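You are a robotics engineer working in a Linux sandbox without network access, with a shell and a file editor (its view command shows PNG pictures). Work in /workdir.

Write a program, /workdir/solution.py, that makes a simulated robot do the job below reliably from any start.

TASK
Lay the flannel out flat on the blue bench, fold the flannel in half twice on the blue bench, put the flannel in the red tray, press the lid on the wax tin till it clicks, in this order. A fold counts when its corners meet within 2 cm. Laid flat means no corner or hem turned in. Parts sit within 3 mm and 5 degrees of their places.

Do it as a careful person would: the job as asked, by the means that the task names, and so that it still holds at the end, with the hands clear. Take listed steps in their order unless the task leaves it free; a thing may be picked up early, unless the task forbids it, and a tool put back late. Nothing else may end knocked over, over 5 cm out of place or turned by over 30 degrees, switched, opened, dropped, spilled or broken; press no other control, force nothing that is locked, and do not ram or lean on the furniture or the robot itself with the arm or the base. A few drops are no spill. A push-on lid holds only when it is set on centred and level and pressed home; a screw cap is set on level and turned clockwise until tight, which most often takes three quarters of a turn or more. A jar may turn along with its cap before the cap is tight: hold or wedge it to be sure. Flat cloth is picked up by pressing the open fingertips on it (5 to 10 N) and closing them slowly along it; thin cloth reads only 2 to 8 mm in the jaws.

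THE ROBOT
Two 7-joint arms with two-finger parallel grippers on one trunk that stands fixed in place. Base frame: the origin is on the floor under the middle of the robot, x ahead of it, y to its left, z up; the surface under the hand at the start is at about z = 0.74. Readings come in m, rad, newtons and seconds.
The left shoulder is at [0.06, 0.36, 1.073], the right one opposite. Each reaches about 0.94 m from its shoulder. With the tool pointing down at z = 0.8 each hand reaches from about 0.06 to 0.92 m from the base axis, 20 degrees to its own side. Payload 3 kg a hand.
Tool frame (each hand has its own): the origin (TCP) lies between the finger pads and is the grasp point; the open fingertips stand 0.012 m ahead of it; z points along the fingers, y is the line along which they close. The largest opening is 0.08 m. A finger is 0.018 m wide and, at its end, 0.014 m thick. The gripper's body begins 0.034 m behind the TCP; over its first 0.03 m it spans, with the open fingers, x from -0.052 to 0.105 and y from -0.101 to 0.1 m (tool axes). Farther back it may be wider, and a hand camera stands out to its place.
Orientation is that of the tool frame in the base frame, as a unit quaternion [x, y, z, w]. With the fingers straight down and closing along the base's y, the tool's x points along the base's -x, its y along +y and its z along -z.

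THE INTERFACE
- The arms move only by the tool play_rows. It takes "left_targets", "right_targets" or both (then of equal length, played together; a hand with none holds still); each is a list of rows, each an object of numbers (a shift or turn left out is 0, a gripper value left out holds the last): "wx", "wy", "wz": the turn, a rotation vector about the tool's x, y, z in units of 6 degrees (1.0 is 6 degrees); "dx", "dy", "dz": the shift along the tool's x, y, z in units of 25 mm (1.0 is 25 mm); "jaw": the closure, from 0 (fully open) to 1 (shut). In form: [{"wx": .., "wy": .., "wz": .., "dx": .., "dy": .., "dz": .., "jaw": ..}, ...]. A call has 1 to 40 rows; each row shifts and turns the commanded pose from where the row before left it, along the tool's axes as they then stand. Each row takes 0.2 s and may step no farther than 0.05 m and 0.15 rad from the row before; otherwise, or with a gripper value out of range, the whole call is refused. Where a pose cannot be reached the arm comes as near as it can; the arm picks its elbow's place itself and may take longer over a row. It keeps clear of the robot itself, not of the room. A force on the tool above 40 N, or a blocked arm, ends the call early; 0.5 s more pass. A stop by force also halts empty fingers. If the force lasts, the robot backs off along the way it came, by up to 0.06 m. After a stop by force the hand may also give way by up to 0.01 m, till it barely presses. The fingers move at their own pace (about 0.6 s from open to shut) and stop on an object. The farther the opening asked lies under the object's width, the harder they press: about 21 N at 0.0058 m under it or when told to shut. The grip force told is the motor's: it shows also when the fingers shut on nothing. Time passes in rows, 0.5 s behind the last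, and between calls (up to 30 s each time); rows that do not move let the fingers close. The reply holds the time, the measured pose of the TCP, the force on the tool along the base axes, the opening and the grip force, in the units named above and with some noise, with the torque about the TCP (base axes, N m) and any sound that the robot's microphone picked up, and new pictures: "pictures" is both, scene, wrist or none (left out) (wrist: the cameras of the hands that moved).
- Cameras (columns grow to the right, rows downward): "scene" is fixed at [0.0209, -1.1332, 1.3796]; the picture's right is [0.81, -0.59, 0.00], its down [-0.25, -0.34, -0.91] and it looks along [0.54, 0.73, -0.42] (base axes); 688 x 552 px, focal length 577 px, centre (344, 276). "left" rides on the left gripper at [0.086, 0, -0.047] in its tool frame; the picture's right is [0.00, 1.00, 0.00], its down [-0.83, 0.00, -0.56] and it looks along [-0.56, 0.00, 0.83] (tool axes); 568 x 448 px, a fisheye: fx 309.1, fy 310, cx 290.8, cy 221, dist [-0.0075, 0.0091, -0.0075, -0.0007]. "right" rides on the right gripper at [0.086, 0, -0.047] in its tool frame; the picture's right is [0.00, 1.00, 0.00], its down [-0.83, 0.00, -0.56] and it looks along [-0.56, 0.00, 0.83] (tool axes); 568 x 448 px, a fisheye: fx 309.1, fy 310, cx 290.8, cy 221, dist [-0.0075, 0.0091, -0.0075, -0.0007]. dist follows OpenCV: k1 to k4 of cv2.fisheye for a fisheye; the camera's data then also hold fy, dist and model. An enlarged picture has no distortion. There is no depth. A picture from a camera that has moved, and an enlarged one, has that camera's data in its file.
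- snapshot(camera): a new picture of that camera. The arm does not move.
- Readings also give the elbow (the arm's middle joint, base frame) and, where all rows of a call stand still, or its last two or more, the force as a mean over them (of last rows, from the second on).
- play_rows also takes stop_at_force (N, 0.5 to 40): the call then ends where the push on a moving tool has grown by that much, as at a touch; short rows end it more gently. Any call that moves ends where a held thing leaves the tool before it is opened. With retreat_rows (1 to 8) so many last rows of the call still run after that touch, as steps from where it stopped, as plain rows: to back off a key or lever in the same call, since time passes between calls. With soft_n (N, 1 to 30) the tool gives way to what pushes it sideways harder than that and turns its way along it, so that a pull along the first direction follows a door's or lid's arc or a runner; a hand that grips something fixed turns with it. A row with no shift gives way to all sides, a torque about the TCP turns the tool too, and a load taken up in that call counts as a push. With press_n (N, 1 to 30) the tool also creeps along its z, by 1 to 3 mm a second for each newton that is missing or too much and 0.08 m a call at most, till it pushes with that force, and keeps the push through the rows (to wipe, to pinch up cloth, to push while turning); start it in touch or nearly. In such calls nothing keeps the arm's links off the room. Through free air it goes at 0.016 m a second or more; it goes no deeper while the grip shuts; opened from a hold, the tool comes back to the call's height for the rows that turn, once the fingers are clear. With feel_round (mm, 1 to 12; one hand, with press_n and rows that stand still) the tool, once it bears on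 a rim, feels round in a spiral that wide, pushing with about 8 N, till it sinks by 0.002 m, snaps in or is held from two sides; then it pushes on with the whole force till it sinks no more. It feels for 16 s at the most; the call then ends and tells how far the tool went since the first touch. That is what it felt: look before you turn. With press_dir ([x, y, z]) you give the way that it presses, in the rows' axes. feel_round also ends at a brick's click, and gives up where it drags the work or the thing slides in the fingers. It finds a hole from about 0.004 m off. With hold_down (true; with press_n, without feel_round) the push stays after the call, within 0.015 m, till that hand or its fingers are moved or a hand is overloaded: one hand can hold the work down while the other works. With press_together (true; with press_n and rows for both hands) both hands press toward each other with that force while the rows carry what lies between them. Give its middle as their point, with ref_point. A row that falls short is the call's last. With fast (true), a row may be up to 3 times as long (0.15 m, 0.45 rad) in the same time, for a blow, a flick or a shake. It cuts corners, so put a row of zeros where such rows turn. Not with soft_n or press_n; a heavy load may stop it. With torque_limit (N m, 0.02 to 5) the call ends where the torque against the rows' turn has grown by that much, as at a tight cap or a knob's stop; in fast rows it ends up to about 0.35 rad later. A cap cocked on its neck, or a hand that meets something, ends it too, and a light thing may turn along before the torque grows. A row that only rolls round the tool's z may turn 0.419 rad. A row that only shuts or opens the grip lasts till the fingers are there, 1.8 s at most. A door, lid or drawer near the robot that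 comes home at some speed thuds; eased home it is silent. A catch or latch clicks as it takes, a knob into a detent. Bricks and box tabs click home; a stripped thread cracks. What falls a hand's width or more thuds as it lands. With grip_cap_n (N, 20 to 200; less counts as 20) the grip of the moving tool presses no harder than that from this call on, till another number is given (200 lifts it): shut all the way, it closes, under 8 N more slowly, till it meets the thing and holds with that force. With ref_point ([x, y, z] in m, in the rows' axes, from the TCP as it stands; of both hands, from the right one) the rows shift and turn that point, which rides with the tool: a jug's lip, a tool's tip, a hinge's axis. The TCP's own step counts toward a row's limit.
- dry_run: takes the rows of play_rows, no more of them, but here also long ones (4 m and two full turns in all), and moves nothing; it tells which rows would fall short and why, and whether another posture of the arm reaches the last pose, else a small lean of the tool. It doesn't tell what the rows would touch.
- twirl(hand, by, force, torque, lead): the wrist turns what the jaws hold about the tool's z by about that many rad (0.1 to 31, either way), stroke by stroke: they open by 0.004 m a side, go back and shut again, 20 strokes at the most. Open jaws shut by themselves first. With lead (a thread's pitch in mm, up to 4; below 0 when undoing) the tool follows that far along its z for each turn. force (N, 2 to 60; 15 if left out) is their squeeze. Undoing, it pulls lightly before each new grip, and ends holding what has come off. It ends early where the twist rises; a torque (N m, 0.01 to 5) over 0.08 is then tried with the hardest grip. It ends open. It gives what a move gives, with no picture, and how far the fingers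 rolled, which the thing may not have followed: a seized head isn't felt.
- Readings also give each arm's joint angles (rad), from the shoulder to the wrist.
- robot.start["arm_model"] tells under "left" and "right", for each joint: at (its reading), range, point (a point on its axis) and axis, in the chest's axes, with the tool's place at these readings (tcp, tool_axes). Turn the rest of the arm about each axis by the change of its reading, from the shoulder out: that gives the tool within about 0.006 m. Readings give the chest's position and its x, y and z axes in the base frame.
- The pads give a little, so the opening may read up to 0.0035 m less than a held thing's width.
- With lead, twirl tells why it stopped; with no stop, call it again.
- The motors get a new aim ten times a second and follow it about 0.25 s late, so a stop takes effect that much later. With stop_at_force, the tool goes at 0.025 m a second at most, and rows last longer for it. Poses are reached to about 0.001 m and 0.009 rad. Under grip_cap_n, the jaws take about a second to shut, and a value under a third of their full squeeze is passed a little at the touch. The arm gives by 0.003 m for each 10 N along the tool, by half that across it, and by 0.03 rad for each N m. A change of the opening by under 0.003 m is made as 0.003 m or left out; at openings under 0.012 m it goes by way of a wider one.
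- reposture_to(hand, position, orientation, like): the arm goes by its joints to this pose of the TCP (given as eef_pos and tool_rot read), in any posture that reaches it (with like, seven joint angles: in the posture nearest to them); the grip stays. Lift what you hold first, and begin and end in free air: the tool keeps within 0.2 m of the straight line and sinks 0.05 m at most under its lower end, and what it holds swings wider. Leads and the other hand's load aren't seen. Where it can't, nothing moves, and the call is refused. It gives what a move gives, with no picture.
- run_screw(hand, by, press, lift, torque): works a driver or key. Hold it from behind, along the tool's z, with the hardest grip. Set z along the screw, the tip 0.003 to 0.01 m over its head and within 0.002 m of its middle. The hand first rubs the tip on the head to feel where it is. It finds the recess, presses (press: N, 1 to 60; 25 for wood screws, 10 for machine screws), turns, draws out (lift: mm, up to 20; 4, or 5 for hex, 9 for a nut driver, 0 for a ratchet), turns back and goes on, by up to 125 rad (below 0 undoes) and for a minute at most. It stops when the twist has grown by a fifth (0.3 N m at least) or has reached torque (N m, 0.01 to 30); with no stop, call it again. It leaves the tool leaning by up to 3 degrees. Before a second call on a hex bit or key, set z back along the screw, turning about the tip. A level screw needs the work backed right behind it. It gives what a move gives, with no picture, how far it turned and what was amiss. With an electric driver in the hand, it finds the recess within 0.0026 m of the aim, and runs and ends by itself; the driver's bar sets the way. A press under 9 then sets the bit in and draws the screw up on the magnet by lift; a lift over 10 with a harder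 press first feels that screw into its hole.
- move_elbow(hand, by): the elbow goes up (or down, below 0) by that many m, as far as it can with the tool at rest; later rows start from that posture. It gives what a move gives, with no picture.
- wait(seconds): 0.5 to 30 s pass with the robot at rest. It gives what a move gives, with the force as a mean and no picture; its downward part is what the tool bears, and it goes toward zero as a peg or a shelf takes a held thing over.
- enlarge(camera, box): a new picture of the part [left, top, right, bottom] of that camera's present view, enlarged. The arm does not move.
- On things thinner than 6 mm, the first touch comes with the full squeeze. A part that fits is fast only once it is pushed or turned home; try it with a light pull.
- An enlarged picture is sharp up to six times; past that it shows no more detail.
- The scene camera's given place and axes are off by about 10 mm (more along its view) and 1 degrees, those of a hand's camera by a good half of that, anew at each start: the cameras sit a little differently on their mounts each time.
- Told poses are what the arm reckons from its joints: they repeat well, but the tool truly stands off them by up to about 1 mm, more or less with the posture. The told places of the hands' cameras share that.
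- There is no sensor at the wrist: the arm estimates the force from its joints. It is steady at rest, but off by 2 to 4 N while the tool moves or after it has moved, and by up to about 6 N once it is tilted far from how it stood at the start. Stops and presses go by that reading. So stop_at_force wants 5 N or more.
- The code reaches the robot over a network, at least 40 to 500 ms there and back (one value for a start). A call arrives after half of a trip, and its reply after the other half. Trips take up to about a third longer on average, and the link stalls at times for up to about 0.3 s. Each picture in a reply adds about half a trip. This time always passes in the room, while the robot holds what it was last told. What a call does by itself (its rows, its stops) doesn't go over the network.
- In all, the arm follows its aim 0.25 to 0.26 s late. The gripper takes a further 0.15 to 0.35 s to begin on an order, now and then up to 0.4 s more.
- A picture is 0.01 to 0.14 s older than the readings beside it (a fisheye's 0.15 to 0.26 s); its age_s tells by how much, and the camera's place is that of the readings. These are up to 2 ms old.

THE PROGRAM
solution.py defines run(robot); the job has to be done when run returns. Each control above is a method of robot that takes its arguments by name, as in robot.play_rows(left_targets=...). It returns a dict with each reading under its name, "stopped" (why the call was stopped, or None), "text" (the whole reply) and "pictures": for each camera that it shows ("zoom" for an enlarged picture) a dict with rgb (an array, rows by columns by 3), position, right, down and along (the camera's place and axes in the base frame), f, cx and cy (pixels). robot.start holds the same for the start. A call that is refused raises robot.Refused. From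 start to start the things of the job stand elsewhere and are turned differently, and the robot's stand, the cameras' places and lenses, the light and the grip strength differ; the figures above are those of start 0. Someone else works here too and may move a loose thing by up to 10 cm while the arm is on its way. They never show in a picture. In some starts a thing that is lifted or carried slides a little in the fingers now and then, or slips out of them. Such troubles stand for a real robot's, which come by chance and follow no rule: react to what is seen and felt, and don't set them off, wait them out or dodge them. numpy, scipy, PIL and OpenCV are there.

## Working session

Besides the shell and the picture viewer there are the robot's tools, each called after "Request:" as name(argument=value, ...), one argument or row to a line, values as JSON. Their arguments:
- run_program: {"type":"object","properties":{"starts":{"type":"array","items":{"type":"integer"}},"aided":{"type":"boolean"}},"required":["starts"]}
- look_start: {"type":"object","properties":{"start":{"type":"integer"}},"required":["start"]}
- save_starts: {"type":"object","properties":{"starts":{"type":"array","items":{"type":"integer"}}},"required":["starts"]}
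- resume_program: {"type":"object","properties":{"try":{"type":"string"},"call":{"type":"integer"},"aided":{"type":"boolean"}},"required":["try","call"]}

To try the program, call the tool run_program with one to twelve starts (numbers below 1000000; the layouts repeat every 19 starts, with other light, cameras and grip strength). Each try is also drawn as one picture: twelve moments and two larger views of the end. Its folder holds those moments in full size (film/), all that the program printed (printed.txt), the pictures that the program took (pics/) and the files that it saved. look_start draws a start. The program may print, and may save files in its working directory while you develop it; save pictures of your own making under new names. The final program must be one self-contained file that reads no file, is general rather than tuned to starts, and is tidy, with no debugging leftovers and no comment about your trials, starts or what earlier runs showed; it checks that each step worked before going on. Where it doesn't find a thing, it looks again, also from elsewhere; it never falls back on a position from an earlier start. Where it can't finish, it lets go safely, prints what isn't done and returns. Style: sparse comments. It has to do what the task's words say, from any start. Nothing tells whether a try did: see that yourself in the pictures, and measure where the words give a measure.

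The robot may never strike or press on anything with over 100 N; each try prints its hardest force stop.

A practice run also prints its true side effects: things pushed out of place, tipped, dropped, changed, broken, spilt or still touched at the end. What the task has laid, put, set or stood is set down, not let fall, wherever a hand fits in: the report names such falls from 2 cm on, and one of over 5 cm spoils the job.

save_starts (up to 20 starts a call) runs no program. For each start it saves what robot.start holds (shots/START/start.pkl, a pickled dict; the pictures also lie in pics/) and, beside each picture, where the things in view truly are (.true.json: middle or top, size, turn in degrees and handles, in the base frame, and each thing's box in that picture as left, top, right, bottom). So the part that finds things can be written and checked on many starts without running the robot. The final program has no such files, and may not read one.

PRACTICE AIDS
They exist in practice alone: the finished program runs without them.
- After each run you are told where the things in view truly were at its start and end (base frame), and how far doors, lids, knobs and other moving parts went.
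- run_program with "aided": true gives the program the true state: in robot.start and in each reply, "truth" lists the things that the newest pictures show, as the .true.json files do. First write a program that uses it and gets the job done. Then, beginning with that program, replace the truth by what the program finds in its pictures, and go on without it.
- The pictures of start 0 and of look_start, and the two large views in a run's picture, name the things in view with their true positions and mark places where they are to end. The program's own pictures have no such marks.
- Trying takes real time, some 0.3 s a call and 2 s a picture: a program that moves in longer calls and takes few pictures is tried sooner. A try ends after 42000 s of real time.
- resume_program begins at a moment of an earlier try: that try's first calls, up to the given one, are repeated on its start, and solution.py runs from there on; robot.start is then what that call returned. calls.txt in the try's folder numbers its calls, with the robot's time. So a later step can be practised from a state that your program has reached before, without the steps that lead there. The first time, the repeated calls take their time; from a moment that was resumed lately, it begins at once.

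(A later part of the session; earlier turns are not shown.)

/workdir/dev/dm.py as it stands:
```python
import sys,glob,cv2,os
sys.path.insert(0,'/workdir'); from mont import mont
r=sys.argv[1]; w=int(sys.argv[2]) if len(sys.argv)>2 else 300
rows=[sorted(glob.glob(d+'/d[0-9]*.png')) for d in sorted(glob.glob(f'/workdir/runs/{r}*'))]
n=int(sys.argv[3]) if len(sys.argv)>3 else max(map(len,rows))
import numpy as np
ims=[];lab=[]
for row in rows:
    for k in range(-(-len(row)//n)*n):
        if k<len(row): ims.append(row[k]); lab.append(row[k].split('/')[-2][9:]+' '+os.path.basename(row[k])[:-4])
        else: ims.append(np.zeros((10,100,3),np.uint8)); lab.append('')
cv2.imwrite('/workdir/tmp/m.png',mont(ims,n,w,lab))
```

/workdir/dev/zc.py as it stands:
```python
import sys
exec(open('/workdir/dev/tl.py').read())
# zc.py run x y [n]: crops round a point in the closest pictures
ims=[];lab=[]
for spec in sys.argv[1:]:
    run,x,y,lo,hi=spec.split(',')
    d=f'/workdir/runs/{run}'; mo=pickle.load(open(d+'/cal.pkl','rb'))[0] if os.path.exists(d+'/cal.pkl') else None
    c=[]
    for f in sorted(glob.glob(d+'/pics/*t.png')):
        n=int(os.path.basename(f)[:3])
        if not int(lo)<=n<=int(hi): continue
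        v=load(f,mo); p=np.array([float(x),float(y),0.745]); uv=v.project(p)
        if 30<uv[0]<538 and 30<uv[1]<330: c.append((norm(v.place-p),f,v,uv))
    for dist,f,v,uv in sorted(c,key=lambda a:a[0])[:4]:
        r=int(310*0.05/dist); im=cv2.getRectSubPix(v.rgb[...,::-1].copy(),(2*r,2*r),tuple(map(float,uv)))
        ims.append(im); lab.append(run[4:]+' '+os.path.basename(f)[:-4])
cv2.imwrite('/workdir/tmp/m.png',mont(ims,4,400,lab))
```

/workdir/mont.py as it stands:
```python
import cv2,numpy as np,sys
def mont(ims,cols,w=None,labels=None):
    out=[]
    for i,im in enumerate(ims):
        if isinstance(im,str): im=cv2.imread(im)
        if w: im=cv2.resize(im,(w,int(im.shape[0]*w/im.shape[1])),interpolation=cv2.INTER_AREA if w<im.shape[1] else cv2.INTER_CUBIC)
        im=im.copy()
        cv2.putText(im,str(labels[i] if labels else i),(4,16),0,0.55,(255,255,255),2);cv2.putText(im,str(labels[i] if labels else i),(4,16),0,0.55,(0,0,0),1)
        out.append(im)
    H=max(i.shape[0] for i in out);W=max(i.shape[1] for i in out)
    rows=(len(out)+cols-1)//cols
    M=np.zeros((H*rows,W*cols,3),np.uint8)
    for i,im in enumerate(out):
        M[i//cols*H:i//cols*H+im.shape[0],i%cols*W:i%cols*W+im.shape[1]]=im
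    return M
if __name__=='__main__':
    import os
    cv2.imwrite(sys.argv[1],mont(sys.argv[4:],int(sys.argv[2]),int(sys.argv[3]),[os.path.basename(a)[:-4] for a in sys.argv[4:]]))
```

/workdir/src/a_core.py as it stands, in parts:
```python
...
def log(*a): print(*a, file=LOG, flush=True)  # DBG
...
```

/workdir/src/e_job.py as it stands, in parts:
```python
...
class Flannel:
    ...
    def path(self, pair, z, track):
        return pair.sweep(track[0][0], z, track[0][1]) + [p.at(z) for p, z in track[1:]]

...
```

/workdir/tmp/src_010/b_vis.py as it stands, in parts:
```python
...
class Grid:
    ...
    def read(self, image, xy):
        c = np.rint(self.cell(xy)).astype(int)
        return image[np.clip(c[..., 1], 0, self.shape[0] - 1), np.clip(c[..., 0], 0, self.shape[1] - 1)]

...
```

```bash
cd /workdir; cat > dev/fb.py <<'E'
"""Signed corner offsets of each fold: top minus bottom along the drag and across it, at hang and at the end."""
import sys,re,glob,numpy as np
np.set_printoptions(precision=1,suppress=True,linewidth=200)
H=lambda a:np.array([np.cos(np.radians(a)),np.sin(np.radians(a))])
for d in sorted(sum((glob.glob(f'/workdir/runs/{r}*') for r in sys.argv[1:]),[])):
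    L=open(d+'/log.txt').read().splitlines()
    tr=lambda l:np.array(eval(re.search(r'\[\[.*\]\]',l).group(0)))
    for i,l in enumerate(L):
        if not l.startswith('HOLD fold'): continue
        j=next((k for k in range(i+1,len(L)) if L[k].startswith('STAGE')),len(L))
        T=[tr(x) for x in L[i:j] if 'TRUE' in x]
        if len(T)<3 or any('MISHAP' in x for x in L[i:j]): print(d[-11:],l[:11],[x for x in L[i:j] if 'MISHAP' in x]); continue
        n=[float(x) for x in re.findall(r'-?\d+\.?\d*(?:e-?\d+)?',l)]
        st,mid,t0,end,t1=int(n[0]),np.array(n[1:3]),n[3],np.array(n[4:6]),n[6]
        way=np.sign((end-T[-1][:,:2].mean(0))@H(t1))
        u=(T[0][:,:2]-mid)@H(t0)*way; v=(T[0][:,:2]-mid)@H(t0+90)
        w=re.findall(r' w(0\.\d+)',[x for x in L[i:j] if x.startswith('#') and re.search(r' w0\.00',x)][-1])
        order=np.lexsort((v,u>0))   # top pair first
        out=[]
        for C in (T[-2],T[-1]):
            U=(C[:,:2]-end)@H(t1)*way; V=(C[:,:2]-end)@H(t1+90)
            out.append((U[order]*1e3,V[order]*1e3,C[order,2]))
        print(d[-11:],'fold',st,'way',way,'w',w,'before u',u[order]*1e3,'v',v[order]*1e3)
        print('      hang z',(out[0][2]-.74)*1e3,'v',out[0][1]-out[0][1].mean(),' end u',out[1][0],'v',out[1][1],'z',(out[1][2]-.74)*1e3)
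E
python3 dev/fb.py 012
```

```text
/012_start1 fold 0 way 1.0 w ['0.0023', '0.0025'] before u [-164.7 -164.1  170.3  169.9] v [-164.8  163.2 -170.4  167.6]
      hang z [34. 34. 34. 33.] v [-166.   164.4 -168.6  170.2]  end u [-151.1 -148.1 -144.3 -143.5] v [-166.7  164.2 -170.7  169.1] z [1. 2. 1. 1.]
/012_start1 fold 1 way -1.0 w ['0.0021', '0.0042'] before u [-159.7 -163.6  171.3  176.2] v [-79.3 -72.6 -78.3 -73.7]
      hang z [60. 36. 37. 32.] v [-21.7   6.2   7.2   8.2]  end u [-144. -159. -147. -160.] v [-100.  -78.  -76.  -71.] z [1. 4. 1. 3.]
012_start10 fold 0 way 1.0 w ['0.0024', '0.0024'] before u [-155.6 -157.7  173.5  172.4] v [-165.   162.  -161.9  167.1]
      hang z [38. 40. 33. 35.] v [-164.9  160.5 -163.4  167.8]  end u [-149.7 -145.4 -139.  -146.1] v [-170.5  156.7 -170.8  161.8] z [10. 10.  1.  1.]
012_start10 fold 1 way -1.0 w ['0.0024', '0.0036'] before u [-158.9 -159.2  173.4  168.3] v [-75.3 -64.6 -73.5 -72.7]
      hang z [37. 35. 36. 40.] v [-1. -4.  4.  1.]  end u [-153. -151. -141. -131.] v [-74. -75. -66. -71.] z [9. 1. 1. 1.]
/012_start3 fold 0 way 1.0 w ['0.003', '0.0025'] before u [-166.1 -163.9  167.8  170.1] v [-166.7  167.3 -173.9  164.1]
      hang z [35. 34. 36. 35.] v [-168.2  169.2 -167.8  166.8]  end u [-151.9 -152.3 -145.6 -148.7] v [-168.   169.3 -171.4  166.7] z [1. 3. 1. 1.]
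/012_start5 fold 0 way 1.0 w ['0.0024', '0.0024'] before u [-162.9 -163.5  172.1  167.5] v [-167.5  170.5 -164.   167.1]
      hang z [37. 33. 35. 34.] v [-166.8  169.7 -165.4  162.5]  end u [-145.  -147.9 -144.1 -142.2] v [-168.8  169.6 -168.4  168.5] z [3. 1. 1. 1.]
/012_start6 fold 0 way 1.0 w ['0.0026', '0.0026'] before u [-163.5 -164.3  165.5  168.8] v [-168.8  169.2 -168.2  162.9]
      hang z [36. 37. 38. 37.] v [-168.8  167.7 -165.   166.1]  end u [-150.1 -142.2 -142.3 -124.3] v [-169.5  168.5 -164.6  160.2] z [2. 4. 1. 1.]
/012_start8 fold 0 way 1.0 w ['0.0026', '0.0026'] before u [-164.9 -163.1  168.1  167.4] v [-162.5  168.6 -166.5  170.9]
      hang z [37. 49. 36. 37.] v [-162.7  156.2 -163.9  170.4]  end u [-149.5 -131.6 -142.9 -140.4] v [-165.1  151.1 -165.9  172.4] z [2. 3. 1. 1.]
/012_start8 HOLD fold 1 ['MISHAP a pinch has missed']
/012_start9 fold 0 way 1.0 w ['0.0022', '0.0022'] before u [-159.7 -161.   170.   171.6] v [-163.5  162.1 -164.9  162.8]
      hang z [50. 55. 35. 37.] v [-160.6  170.3 -169.3  159.5]  end u [-128.4 -130.9 -149.1 -140.8] v [-164.8  169.5 -169.2  161.6] z [5. 1. 1. 1.]
```

```bash
cd /workdir; ls runs/015_start11 runs/015_start11/pics | head -40; python3 - <<'E'
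import glob,sys
sys.path.insert(0,'/workdir')
from mont import mont
import cv2
fs=sorted(glob.glob('runs/015_start11/pics/*left.png'))
print(fs)
cv2.imwrite('tmp/m.png',mont(fs[-6:],3,568))
E
```

```text
runs/015_start11:
calls.txt
film
film.png
log.txt
pics
printed.txt
solution.py

runs/015_start11/pics:
065_left.json
065_left.png
065_right.json
065_right.png
066_left.json
066_left.png
066_right.json
066_right.png
073_left.json
073_left.png
086_left.json
086_left.png
092_left.json
092_left.png
['runs/015_start11/pics/065_left.png', 'runs/015_start11/pics/066_left.png', 'runs/015_start11/pics/073_left.png', 'runs/015_start11/pics/086_left.png', 'runs/015_start11/pics/092_left.png']
```

View /workdir/tmp/m.png

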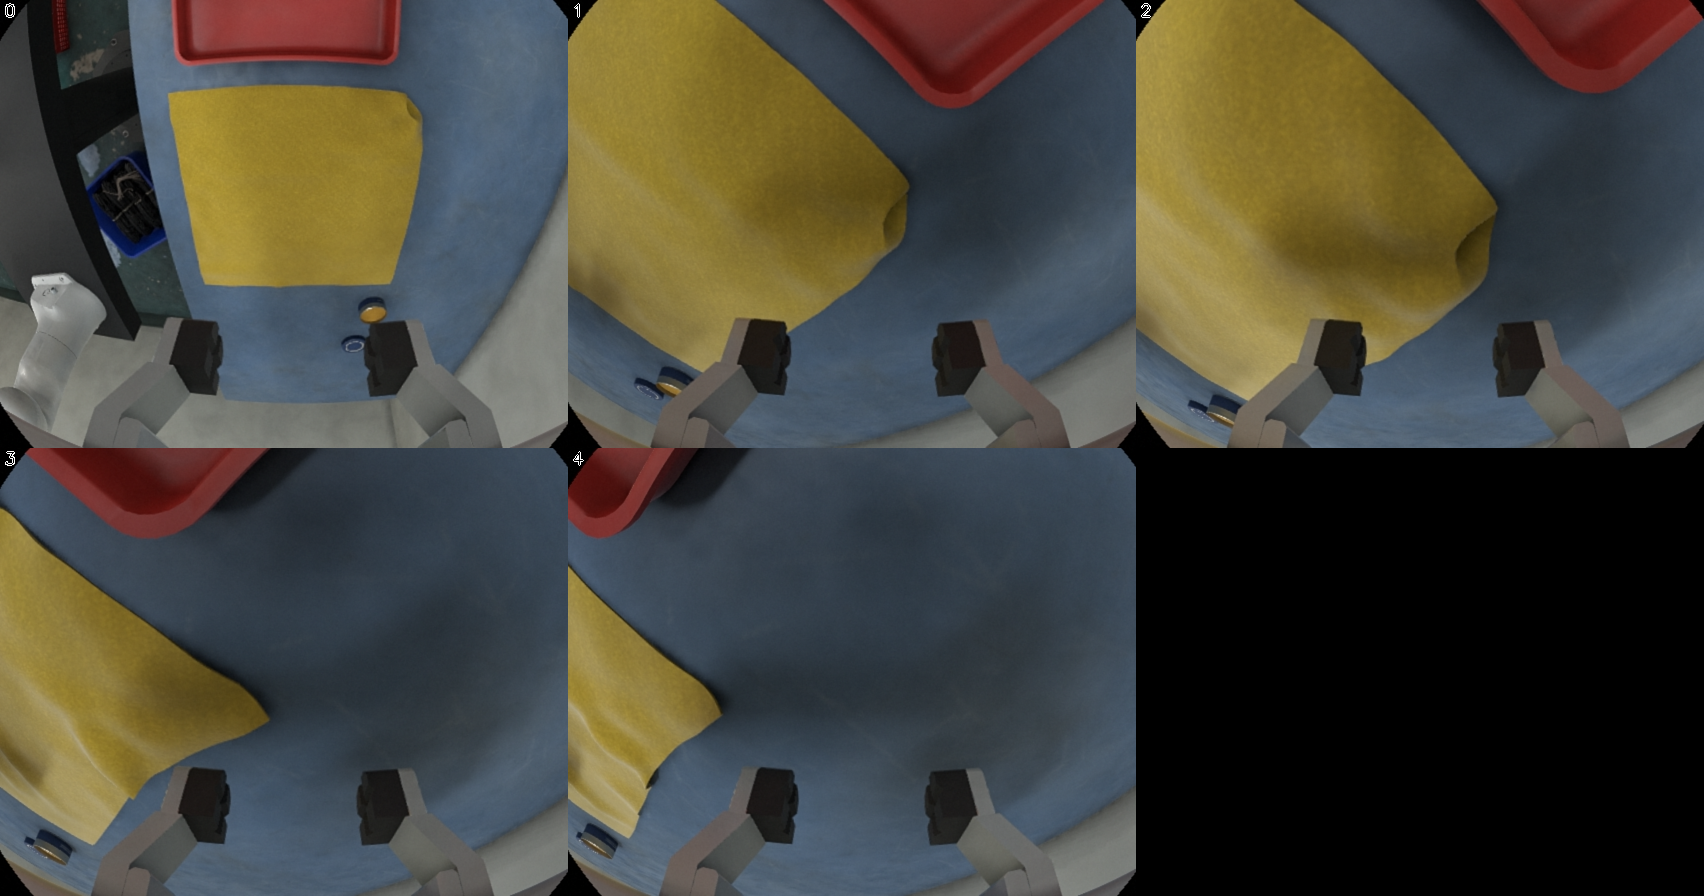

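```bash
cd /workdir; python3 dev/dm.py 012 190 10; for s in 2 7 0 4; do echo "== $s"; grep -E '^(HOLD|MISHAP|STAGE|TAUT)' runs/012_start$s/log.txt | cut -c1-40 | tr '\n' ';' | sed 's/(array[^;]*//g' | cut -c1-900; echo; done
```

```text
== 2
STAGE -1 call 3 area 0.26;HOLD rim  ;TAUT 0.21500455809121818 0.65 was 0.1650;STAGE -1 call 18 area 0.20;HOLD rim  ;TAUT 0.24470002043318265 2.55 was 0.2005;STAGE -1 call 33 area 0.36;HOLD rim  ;TAUT 0.340100720375597 2.55 was 0.205100;STAGE -1 call 49 area 0.34;HOLD rim  ;MISHAP a pinch has missed;STAGE -1 call 61 area 0.33;HOLD rim  ;MISHAP a hand has lost the flannel;STAGE -1 call 76 area 0.18;HOLD shake right;STAGE -1 call 87 area 0.22;HOLD rim  ;TAUT 0.22750002197802094 2.95 was 0.1621;STAGE -1 call 102 area 0.55;HOLD hem  ;TAUT 0.23450008528783095 4.5 was 0.22104;STAGE -1 call 123 area 0.89;HOLD whole  ;MISHAP a pinch has missed;

== 7
STAGE -1 call 3 area 0.24;HOLD rim  ;TAUT 0.2409 2.7 was 0.1394251827145767;STAGE -1 call 23 area 0.36;HOLD rim  ;TAUT 0.3910006265979633 2.6 was 0.264930;STAGE -1 call 40 area 0.48;HOLD rim  ;TAUT 0.22770035133921074 2.75 was 0.1961;STAGE -1 call 56 area 0.56;HOLD rim  ;TAUT 0.3080000162337658 3.9 was 0.254114;STAGE -1 call 72 area 0.40;HOLD rim  ;TAUT 0.2728008980923633 2.75 was 0.21969;STAGE -1 call 88 area 0.38;HOLD rim  ;MISHAP a pinch has missed;STAGE -1 call 101 area 0.38;HOLD rim  ;TAUT 0.3205003900153633 4.45 was 0.18953;STAGE -1 call 117 area 0.46;HOLD hem  ;TAUT 0.24670585724704633 2.2 was 0.22198;STAGE -1 call 137 area 0.78;HOLD hem  ;MISHAP something is in the way of the fi;

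== 0
STAGE -1 call 3 area 0.30;HOLD rim  ;TAUT 0.22700266518259207 0.35 was 0.1683;STAGE -1 call 20 area 0.72;HOLD hem  ;MISHAP an arm fell short;STAGE -1 call 32 area 0.71;HOLD whole  ;TAUT 0.3157007760522612 4.2 was 0.281055;STAGE -1 call 50 area 0.90;HOLD hem  ;TAUT 0.22450320710404117 2.85 was 0.2193;STAGE -1 call 69 area 1.02;HOLD whole  ;TAUT 0.23910102467367217 0.55 was 0.2235;STAGE -1 call 88 area 1.03;HOLD whole again ;MISHAP a pinch has missed;STAGE -1 call 104 area 1.01;HOLD whole again ;TAUT 0.3130000638977571 2.40000000000000;STAGE -1 call 125 area 1.03;HOLD hem  ;TAUT 0.26250190475499413 3.2 was 0.25084;STAGE -1 call 143 area 1.02;HOLD whole  ;TAUT 0.24300002057613082 2.9000000000000;

== 4
STAGE -1 call 3 area 0.27;HOLD rim  ;TAUT 0.32890038005450833 4.75 was 0.1891;STAGE -1 call 19 area 0.45;HOLD hem  ;TAUT 0.2250001999999111 3.25 was 0.20036;STAGE -1 call 38 area 0.97;HOLD whole  ;TAUT 0.2417001861811447 2.95 was 0.22236;STAGE -1 call 58 area 1.02;HOLD whole again ;TAUT 0.24130167840278277 3.4 was 0.22453;STAGE -1 call 77 area 1.02;HOLD hem  ;TAUT 0.24450008179957733 3.15 was 0.2331;STAGE -1 call 95 area 1.00;HOLD whole  ;TAUT 0.24120914161780851 3.9000000000000;STAGE -1 call 114 area 1.02;HOLD whole again ;TAUT 0.24140018641252123 3.5999999999999;STAGE -1 call 134 area 1.02;HOLD hem  ;MISHAP a pinch has missed;STAGE -1 call 148 area 1.01;HOLD hem  ;TAUT 0.24460032706437657 4.65 was 0.2192;
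```

View /workdir/tmp/m.png

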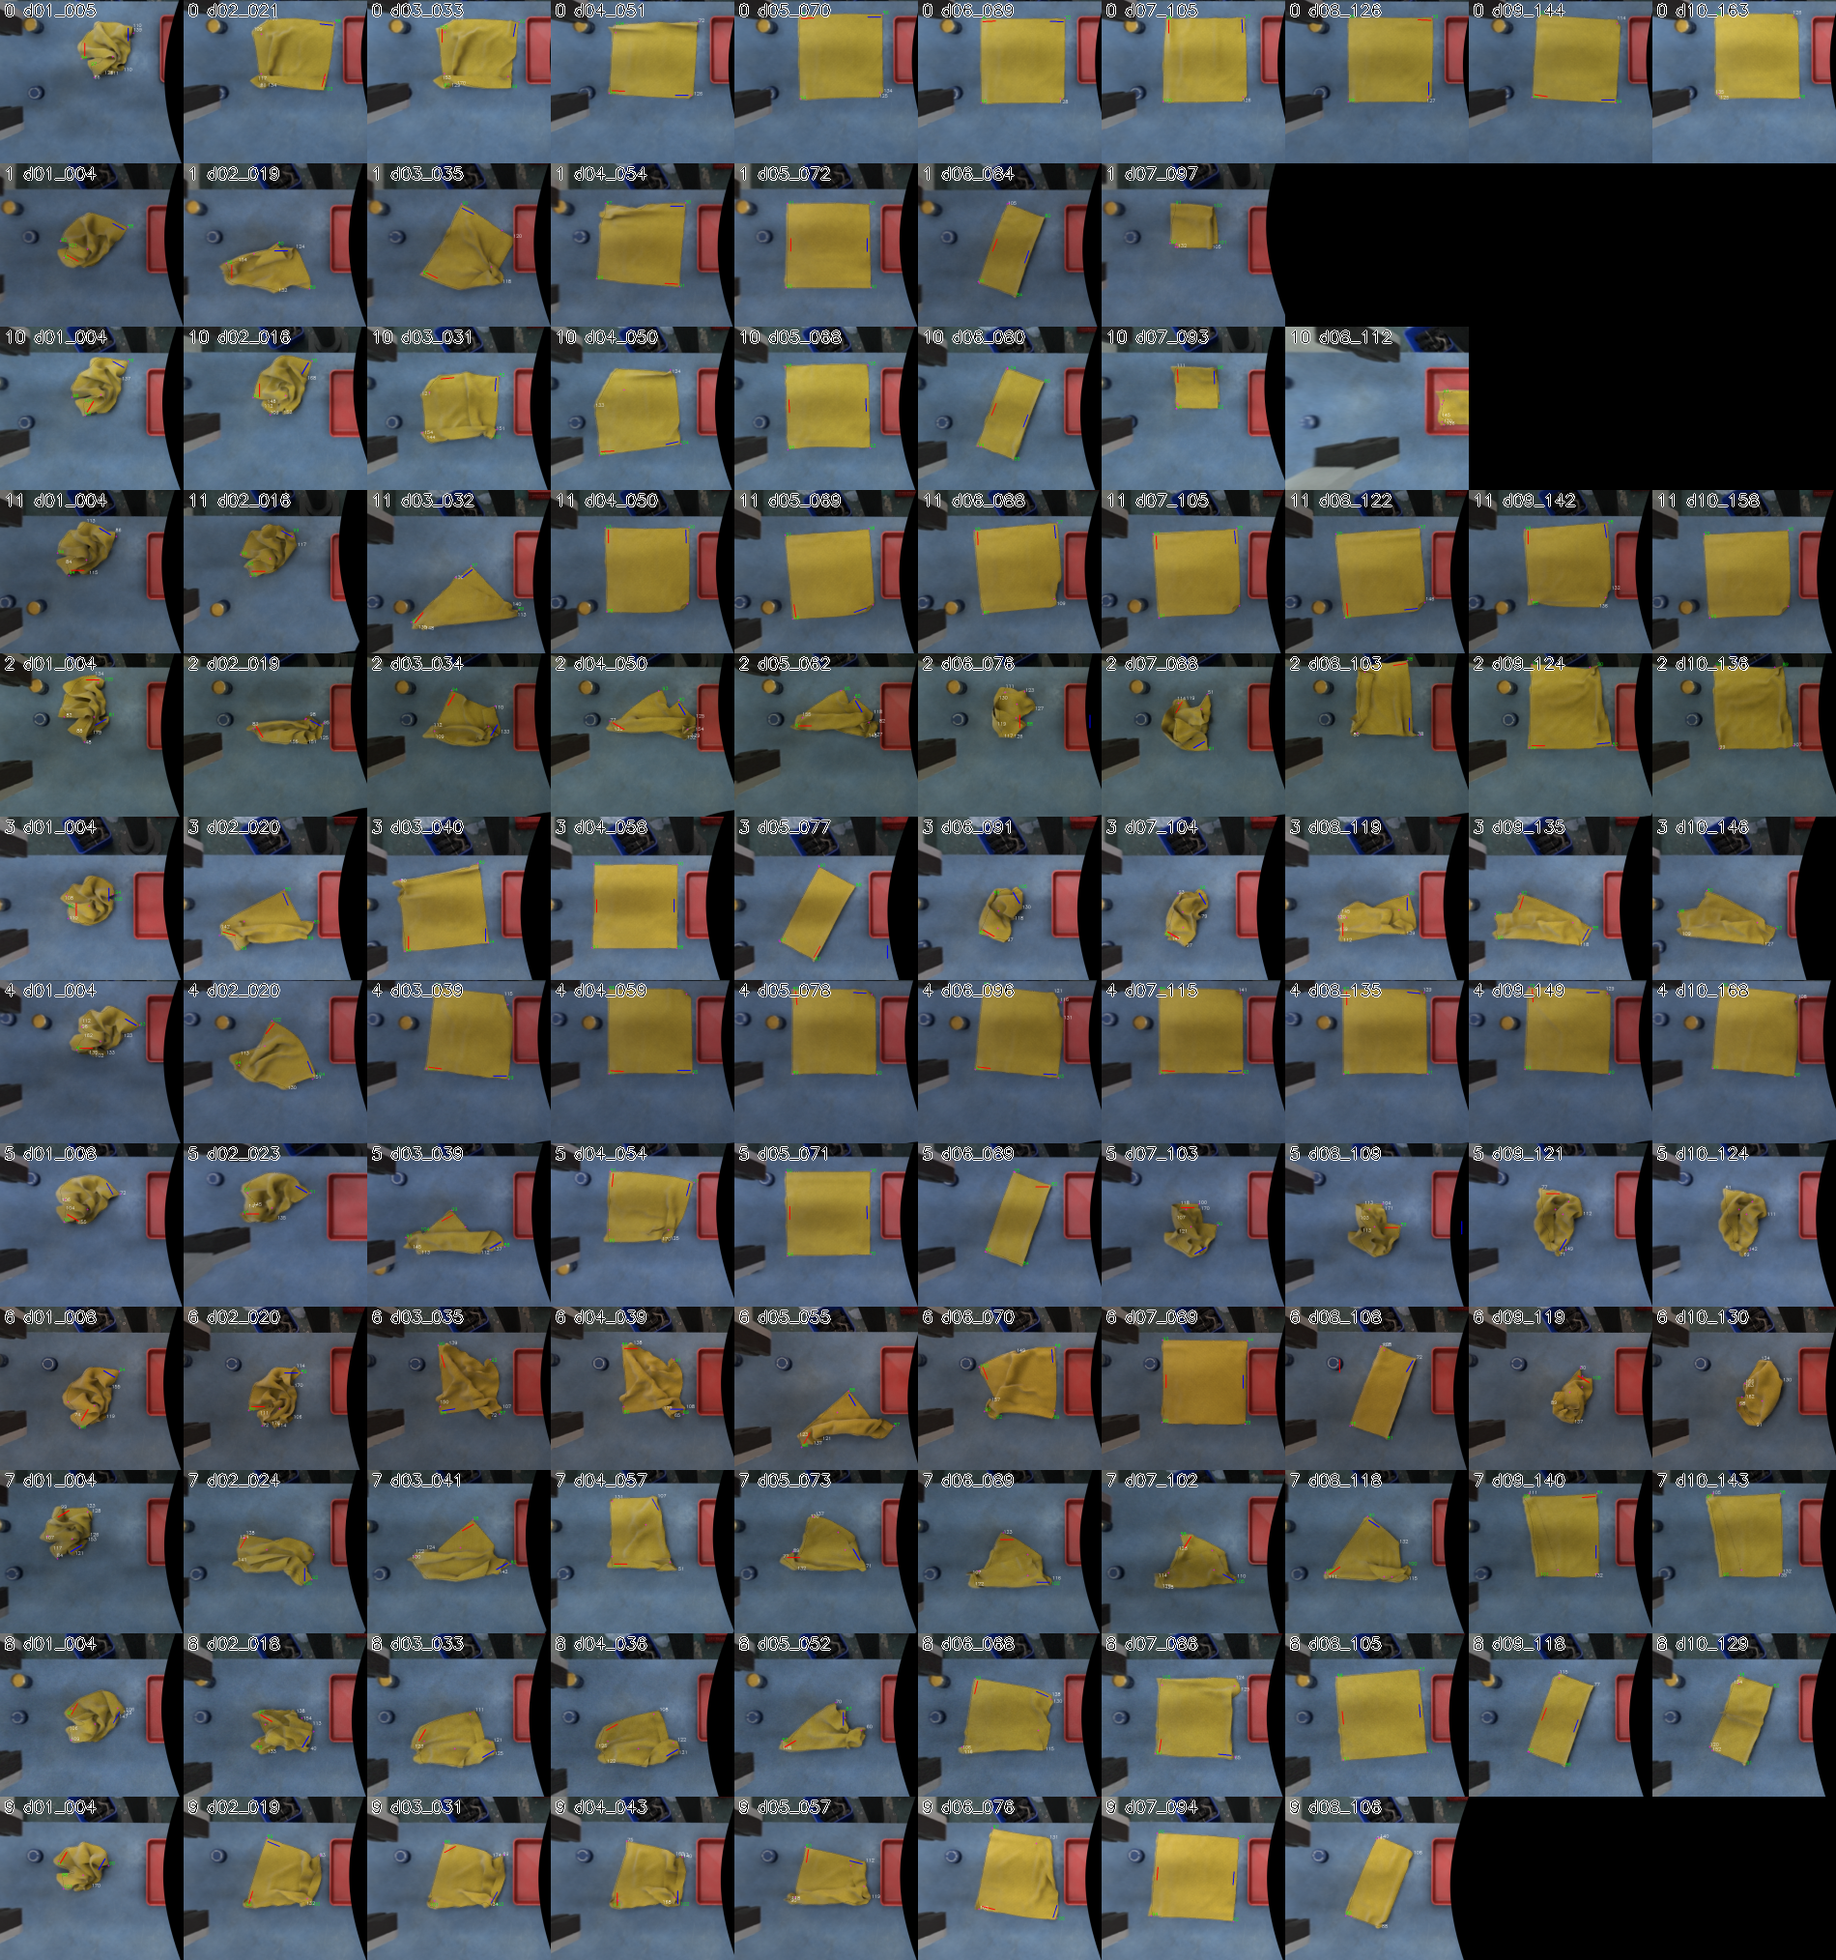

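```bash
cd /workdir; cat dev/tl.py; ls runs/012_start10/pics | tail -30 | tr '\n' ' '; python3 dev/zc.py 012_start10,0.57,-0.18,92,99 012_start1,0.575,-0.19,96,99 012_start6,0.42,-0.09,100,110
```

```text
import os,sys,json,glob
os.chdir('/workdir/tmp')
for f in sorted(glob.glob('/workdir/src/[a-e]_*.py')): exec(compile(open(f).read(),f,'exec'))
sys.path.insert(0,'..'); from mont import mont
L=pickle.load(open('layouts.pkl','rb'))
def load(png,mo,hand=None):
    d=json.load(open(png[:-4]+'.json')); d['rgb']=cv2.imread(png)[...,::-1]
    hand=hand or ('left' if 'left' in png else 'right')
    return View(d,hand,mo[hand] if mo else None)
115_right.json 115_right.png 117_left.json 117_left.png 117_right.json 117_right.png 118_left.json 118_left.png 118_right.json 118_right.png 127_left.json 127_left.png 127_right.json 127_right.png 127_scene.json 127_scene.png 128_left.json 128_left.png 128_right.json 128_right.png 128_scene.json 128_scene.png 137_left.json 137_left.png 137_right.json 137_right.png 138_left.json 138_left.png 138_right.json 138_right.png 
```

View /workdir/tmp/m.png

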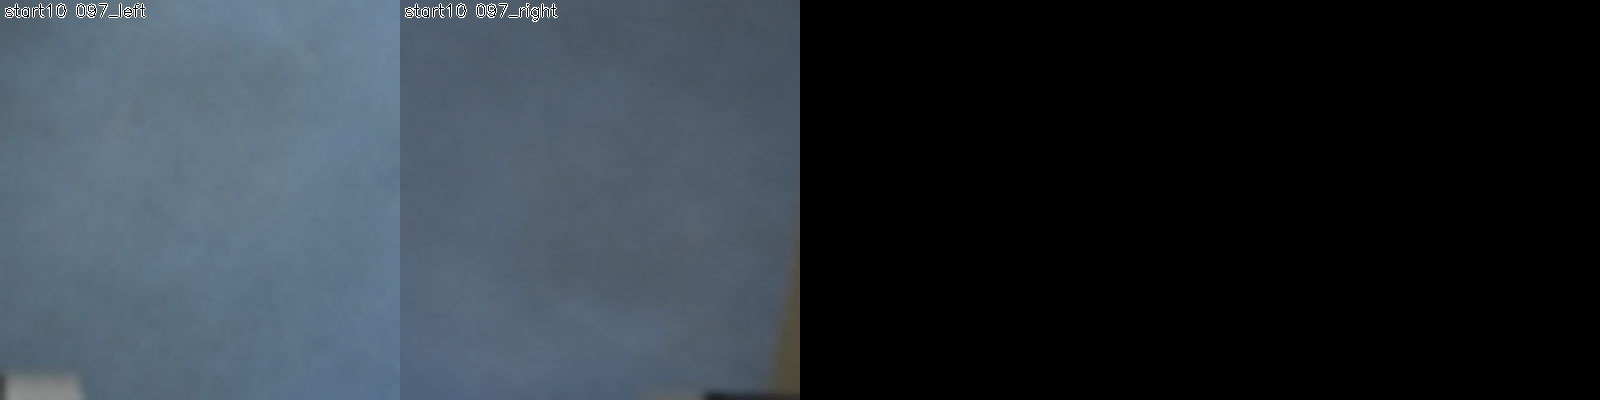

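```bash
cd /workdir; python3 dev/zc.py 012_start10,0.57,-0.18,115,127 012_start1,0.575,-0.19,118,140 012_start6,0.42,-0.09,130,141
```

```text
(no output)
```

View /workdir/tmp/m.png

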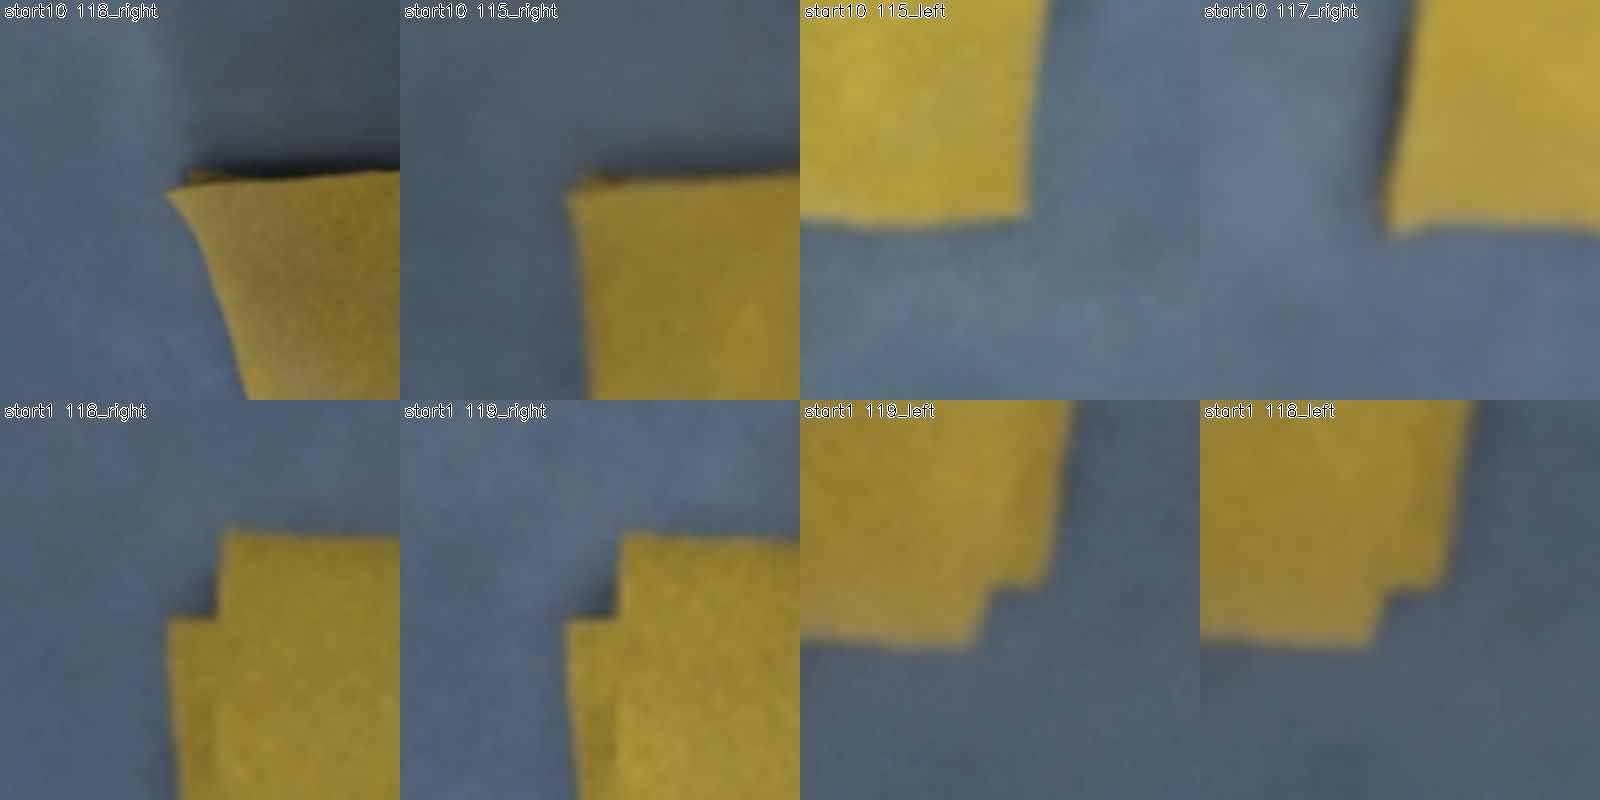

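```bash
cd /workdir; python3 - <<'E'
import glob,re
for d in sorted(glob.glob('runs/012*')):
    L=open(d+'/log.txt').read().splitlines()
    for i,l in enumerate(L):
        if l.startswith('MISHAP'):
            h=[x for x in L[:i] if x.startswith('HOLD')][-1]
            print(d[9:],h[:12],l[7:60])
            if 'missed' in l:
                C=[x for x in L[:i] if re.match(r'#\d+ play',x)][-5:]
                for c in C:
                    t=re.search(r't=(\S+)',c).group(1); st='STOP' if 'stop=None' not in c else ''
                    print('     ',t,st,[(m[0].split()[2],m[1],m[2],m[3]) for m in re.findall(r'[lr]:\[([^\]]*)\] F\[([^\]]*)\] w(\S+) g(\S+)',c)])
E
```

```text
start0 HOLD hem  (a an arm fell short
start0 HOLD whole a a pinch has missed
      196.3  [('0.7541', '0.9, -0.6, 7.5', '0.0447', '0.1'), ('0.755', '0.7, -0.2, 2.0', '0.0447', '0.0')]
      198.0  [('0.7541', '0.3, 1.4, 11.9', '0.0447', '0.0'), ('0.7544', '1.1, -0.8, 1.8', '0.0447', '0.0')]
      199.0 STOP [('0.7542', '0.7, -2.1, 3.9', '0.0447', '0.1'), ('0.7544', '1.6, 1.3, 0.1', '0.0447', '0.0')]
      201.4  [('0.7543', '1.4, -0.8, 0.5', '0.0', '16.7'), ('0.7545', '0.7, 0.4, 1.3', '0.0025', '21.1')]
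      202.4  [('0.7783', '-0.2, -1.4, -0.2', '0.0', '16.3'), ('0.7789', '0.1, -1.1, -0.1', '0.0025', '20.8')]
start10 HOLD rim  (a a pinch has missed
      18.2  [('0.7539', '-2.1, 0.9, 6.8', '0.0448', '0.7'), ('0.7568', '-1.4, 2.3, 5.6', '0.0448', '0.3')]
      19.4 STOP [('0.7542', '-1.0, -1.3, 1.5', '0.0448', '0.1'), ('0.7572', '-1.0, 1.7, 1.4', '0.0448', '0.0')]
      25.1  [('0.7543', '-0.4, -0.7, 1.0', '0.0', '5.4'), ('0.7582', '-1.2, -0.2, 5.8', '0.004', '39.4')]
      26.4 STOP [('0.7545', '0.6, -1.2, 0.1', '0.0', '4.9'), ('0.7585', '-1.0, 0.9, 2.0', '0.004', '38.8')]
      27.4  [('0.7543', '0.5, -1.0, 0.1', '0.0', '5.0'), ('0.7585', '-0.8, 0.9, 1.6', '0.004', '39.2')]
start11 HOLD rim  (a an arm fell short
start2 HOLD rim  (a a pinch has missed
      124.2  [('0.7545', '0.5, 3.1, 8.4', '0.045', '0.0'), ('0.7543', '-1.9, -1.3, 6.4', '0.0451', '0.0')]
      125.5  [('0.7546', '0.5, 3.0, 7.2', '0.045', '0.0'), ('0.7543', '-1.9, -1.3, 6.7', '0.0451', '0.1')]
      126.6  [('0.7546', '0.1, 4.0, 6.8', '0.0451', '0.5'), ('0.7543', '0.2, -3.0, 6.7', '0.0451', '0.1')]
      132.4  [('0.7548', '1.6, 0.9, 5.0', '0.0', '14.9'), ('0.7546', '-0.7, -0.8, 6.8', '0.0084', '3.5')]
      133.8  [('0.7763', '-0.1, 1.9, 2.1', '0.0', '15.1'), ('0.7757', '-1.0, 0.3, 0.1', '0.0025', '15.1')]
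start2 HOLD rim  (a a hand has lost the flannel
start2 HOLD whole   a pinch has missed
      291.3  [('0.754', '0.7, -0.2, 6.9', '0.0447', '0.1'), ('0.7539', '-3.3, -1.0, 6.5', '0.0449', '0.3')]
      292.6  [('0.7539', '-0.7, 4.0, 6.4', '0.0447', '0.1'), ('0.7539', '-0.8, -1.3, 9.0', '0.0447', '0.1')]
      298.4  [('0.7541', '-0.4, 1.9, 9.3', '0.0025', '20.1'), ('0.7539', '-0.5, 1.8, 8.7', '0.0067', '2.9')]
      299.6 STOP [('0.7755', '-1.0, 0.9, 1.2', '0.0025', '20.4'), ('0.7753', '0.0, 0.2, -0.7', '0.0', '12.7')]
      300.6  [('0.7755', '-1.1, 0.9, 1.3', '0.0025', '19.8'), ('0.7752', '-0.1, 0.1, -0.6', '0.0', '13.0')]
start3 HOLD rim  (a an arm fell short
start3 HOLD whole   a pinch has missed
      298.4  [('0.7539', '-0.4, -0.9, 7.2', '0.0451', '0.0'), ('0.7541', '-0.5, -0.2, 8.4', '0.0447', '0.0')]
      299.8  [('0.754', '-0.4, -1.2, 6.3', '0.0451', '0.0'), ('0.7542', '1.6, 0.2, 5.5', '0.0449', '0.6')]
      305.5  [('0.7542', '1.9, -0.3, 5.9', '0.0029', '10.3'), ('0.7542', '1.0, 1.8, 7.0', '0.0072', '4.8')]
      306.6 STOP [('0.7739', '0.6, -1.3, -0.1', '0.0029', '9.4'), ('0.7764', '-0.3, 1.1, -0.8', '0.0', '16.9')]
      307.6  [('0.7741', '0.4, -1.3, -0.3', '0.0029', '10.3'), ('0.7763', '-0.3, 1.1, -0.7', '0.0', '17.1')]
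start4 HOLD hem  (a a pinch has missed
      318.7 STOP [('0.7545', '-0.1, 0.8, 1.0', '0.0444', '0.2'), ('0.7541', '-1.4, 1.2, 2.5', '0.0447', '0.1')]
      320.0  [('0.7541', '-1.7, 2.9, 12.9', '0.0444', '0.0'), ('0.754', '-1.2, 0.3, 5.2', '0.0447', '0.0')]
      321.2 STOP [('0.7545', '0.3, -1.4, 0.5', '0.0444', '0.0'), ('0.7544', '0.1, 0.6, 1.9', '0.0447', '0.1')]
      323.6  [('0.7546', '-0.2, -1.9, 0.7', '0.0', '24.7'), ('0.7544', '-1.9, 1.6, 1.5', '0.0024', '31.8')]
      324.5  [('0.7785', '-0.8, -2.0, 0.2', '0.0', '25.1'), ('0.7786', '2.3, 2.3, -0.9', '0.0024', '31.7')]
start5 HOLD rim  (a a pinch has missed
      19.2  [('0.7537', '-1.0, 1.7, 6.6', '0.0451', '0.0'), ('0.7578', '-1.5, -1.2, 7.8', '0.0451', '0.0')]
      20.0  [('0.7534', '-1.8, 2.5, 6.3', '0.0451', '0.0'), ('0.7578', '1.0, -0.6, 6.5', '0.0451', '0.0')]
      25.6  [('0.7538', '0.1, 0.0, 5.9', '0.0017', '29.7'), ('0.7578', '1.3, 1.0, 5.8', '0.0', '1.7')]
      27.2  [('0.7761', '-1.9, -0.3, -0.4', '0.0017', '29.5'), ('0.7764', '-1.6, 0.7, -0.1', '0.0', '0.9')]
      28.1  [('0.7759', '-2.0, -0.3, 0.0', '0.0017', '29.6'), ('0.7766', '-1.5, 0.6, -0.2', '0.0', '0.1')]
start5 HOLD rim  (a something is in the way of the fingers
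start5 HOLD rim  (a something is in the way of the fingers
start6 HOLD rim  (a an arm fell short
start6 HOLD hem  (a something is in the way of the fingers
start7 HOLD rim  (a a pinch has missed
      194.8  [('0.7566', '-0.2, -0.1, 7.2', '0.0449', '0.3'), ('0.7536', '-0.1, -0.5, 7.7', '0.0451', '0.1')]
      196.0 STOP [('0.7573', '0.3, -0.3, 4.0', '0.0447', '0.2'), ('0.7542', '1.1, -0.7, 0.5', '0.0451', '0.2')]
      201.7  [('0.7573', '-0.4, 1.7, 3.7', '0.0', '17.4'), ('0.7561', '0.8, 0.1, 5.1', '0.0023', '7.6')]
      203.1 STOP [('0.7598', '-1.7, 0.1, 1.6', '0.0', '17.2'), ('0.7572', '1.0, -0.8, 0.5', '0.0023', '7.0')]
      203.9  [('0.7585', '-0.5, 0.6, 1.2', '0.0', '17.0'), ('0.7567', '2.1, -0.6, 0.9', '0.0023', '6.7')]
start7 HOLD hem  (a something is in the way of the fingers
start8 HOLD rim  (a stopped in row 4 (right hand): the arm was blocked (f
start8 HOLD rim  (a the flannel has moved
start8 HOLD fold 1  a pinch has missed
      239.9  [('0.7539', '-2.8, 0.0, 5.0', '0.0445', '0.0'), ('0.7551', '0.5, 0.4, 6.1', '0.0445', '0.1')]
      241.1  [('0.7538', '-1.1, 1.2, 7.2', '0.0445', '0.1'), ('0.755', '0.0, 0.1, 7.6', '0.0445', '0.1')]
      246.7  [('0.7538', '-1.6, -1.4, 5.7', '0.0', '10.8'), ('0.7556', '-0.2, 0.3, 9.5', '0.0024', '29.2')]
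      248.2  [('0.7761', '-1.0, -0.6, -0.3', '0.0', '10.9'), ('0.7757', '1.7, -0.3, -0.7', '0.0024', '29.1')]
      248.9  [('0.776', '-1.0, -0.6, -0.3', '0.0', '10.6'), ('0.7757', '1.5, -0.4, -0.7', '0.0024', '29.0')]
start9 HOLD hem  (a an arm fell short
start9 HOLD rim  (a a pinch has missed
      67.1  [('0.7567', '3.3, 0.7, 5.9', '0.0444', '0.2'), ('0.7543', '-0.4, -1.5, 4.8', '0.045', '0.2')]
      68.0  [('0.7564', '4.0, 1.5, 4.7', '0.0444', '0.8'), ('0.754', '-1.5, -1.4, 5.8', '0.0452', '0.1')]
      73.6  [('0.7571', '1.5, 0.5, 4.3', '0.012', '24.5'), ('0.7542', '-1.5, -0.5, 7.7', '0.0', '11.8')]
      75.0  [('0.7758', '1.4, 1.5, 1.0', '0.0032', '34.5'), ('0.7761', '0.0, -0.5, -0.8', '0.0', '11.9')]
      75.9  [('0.7757', '1.3, 1.4, 1.1', '0.0032', '34.4'), ('0.7761', '-0.1, -0.6, -0.9', '0.0', '11.6')]
```

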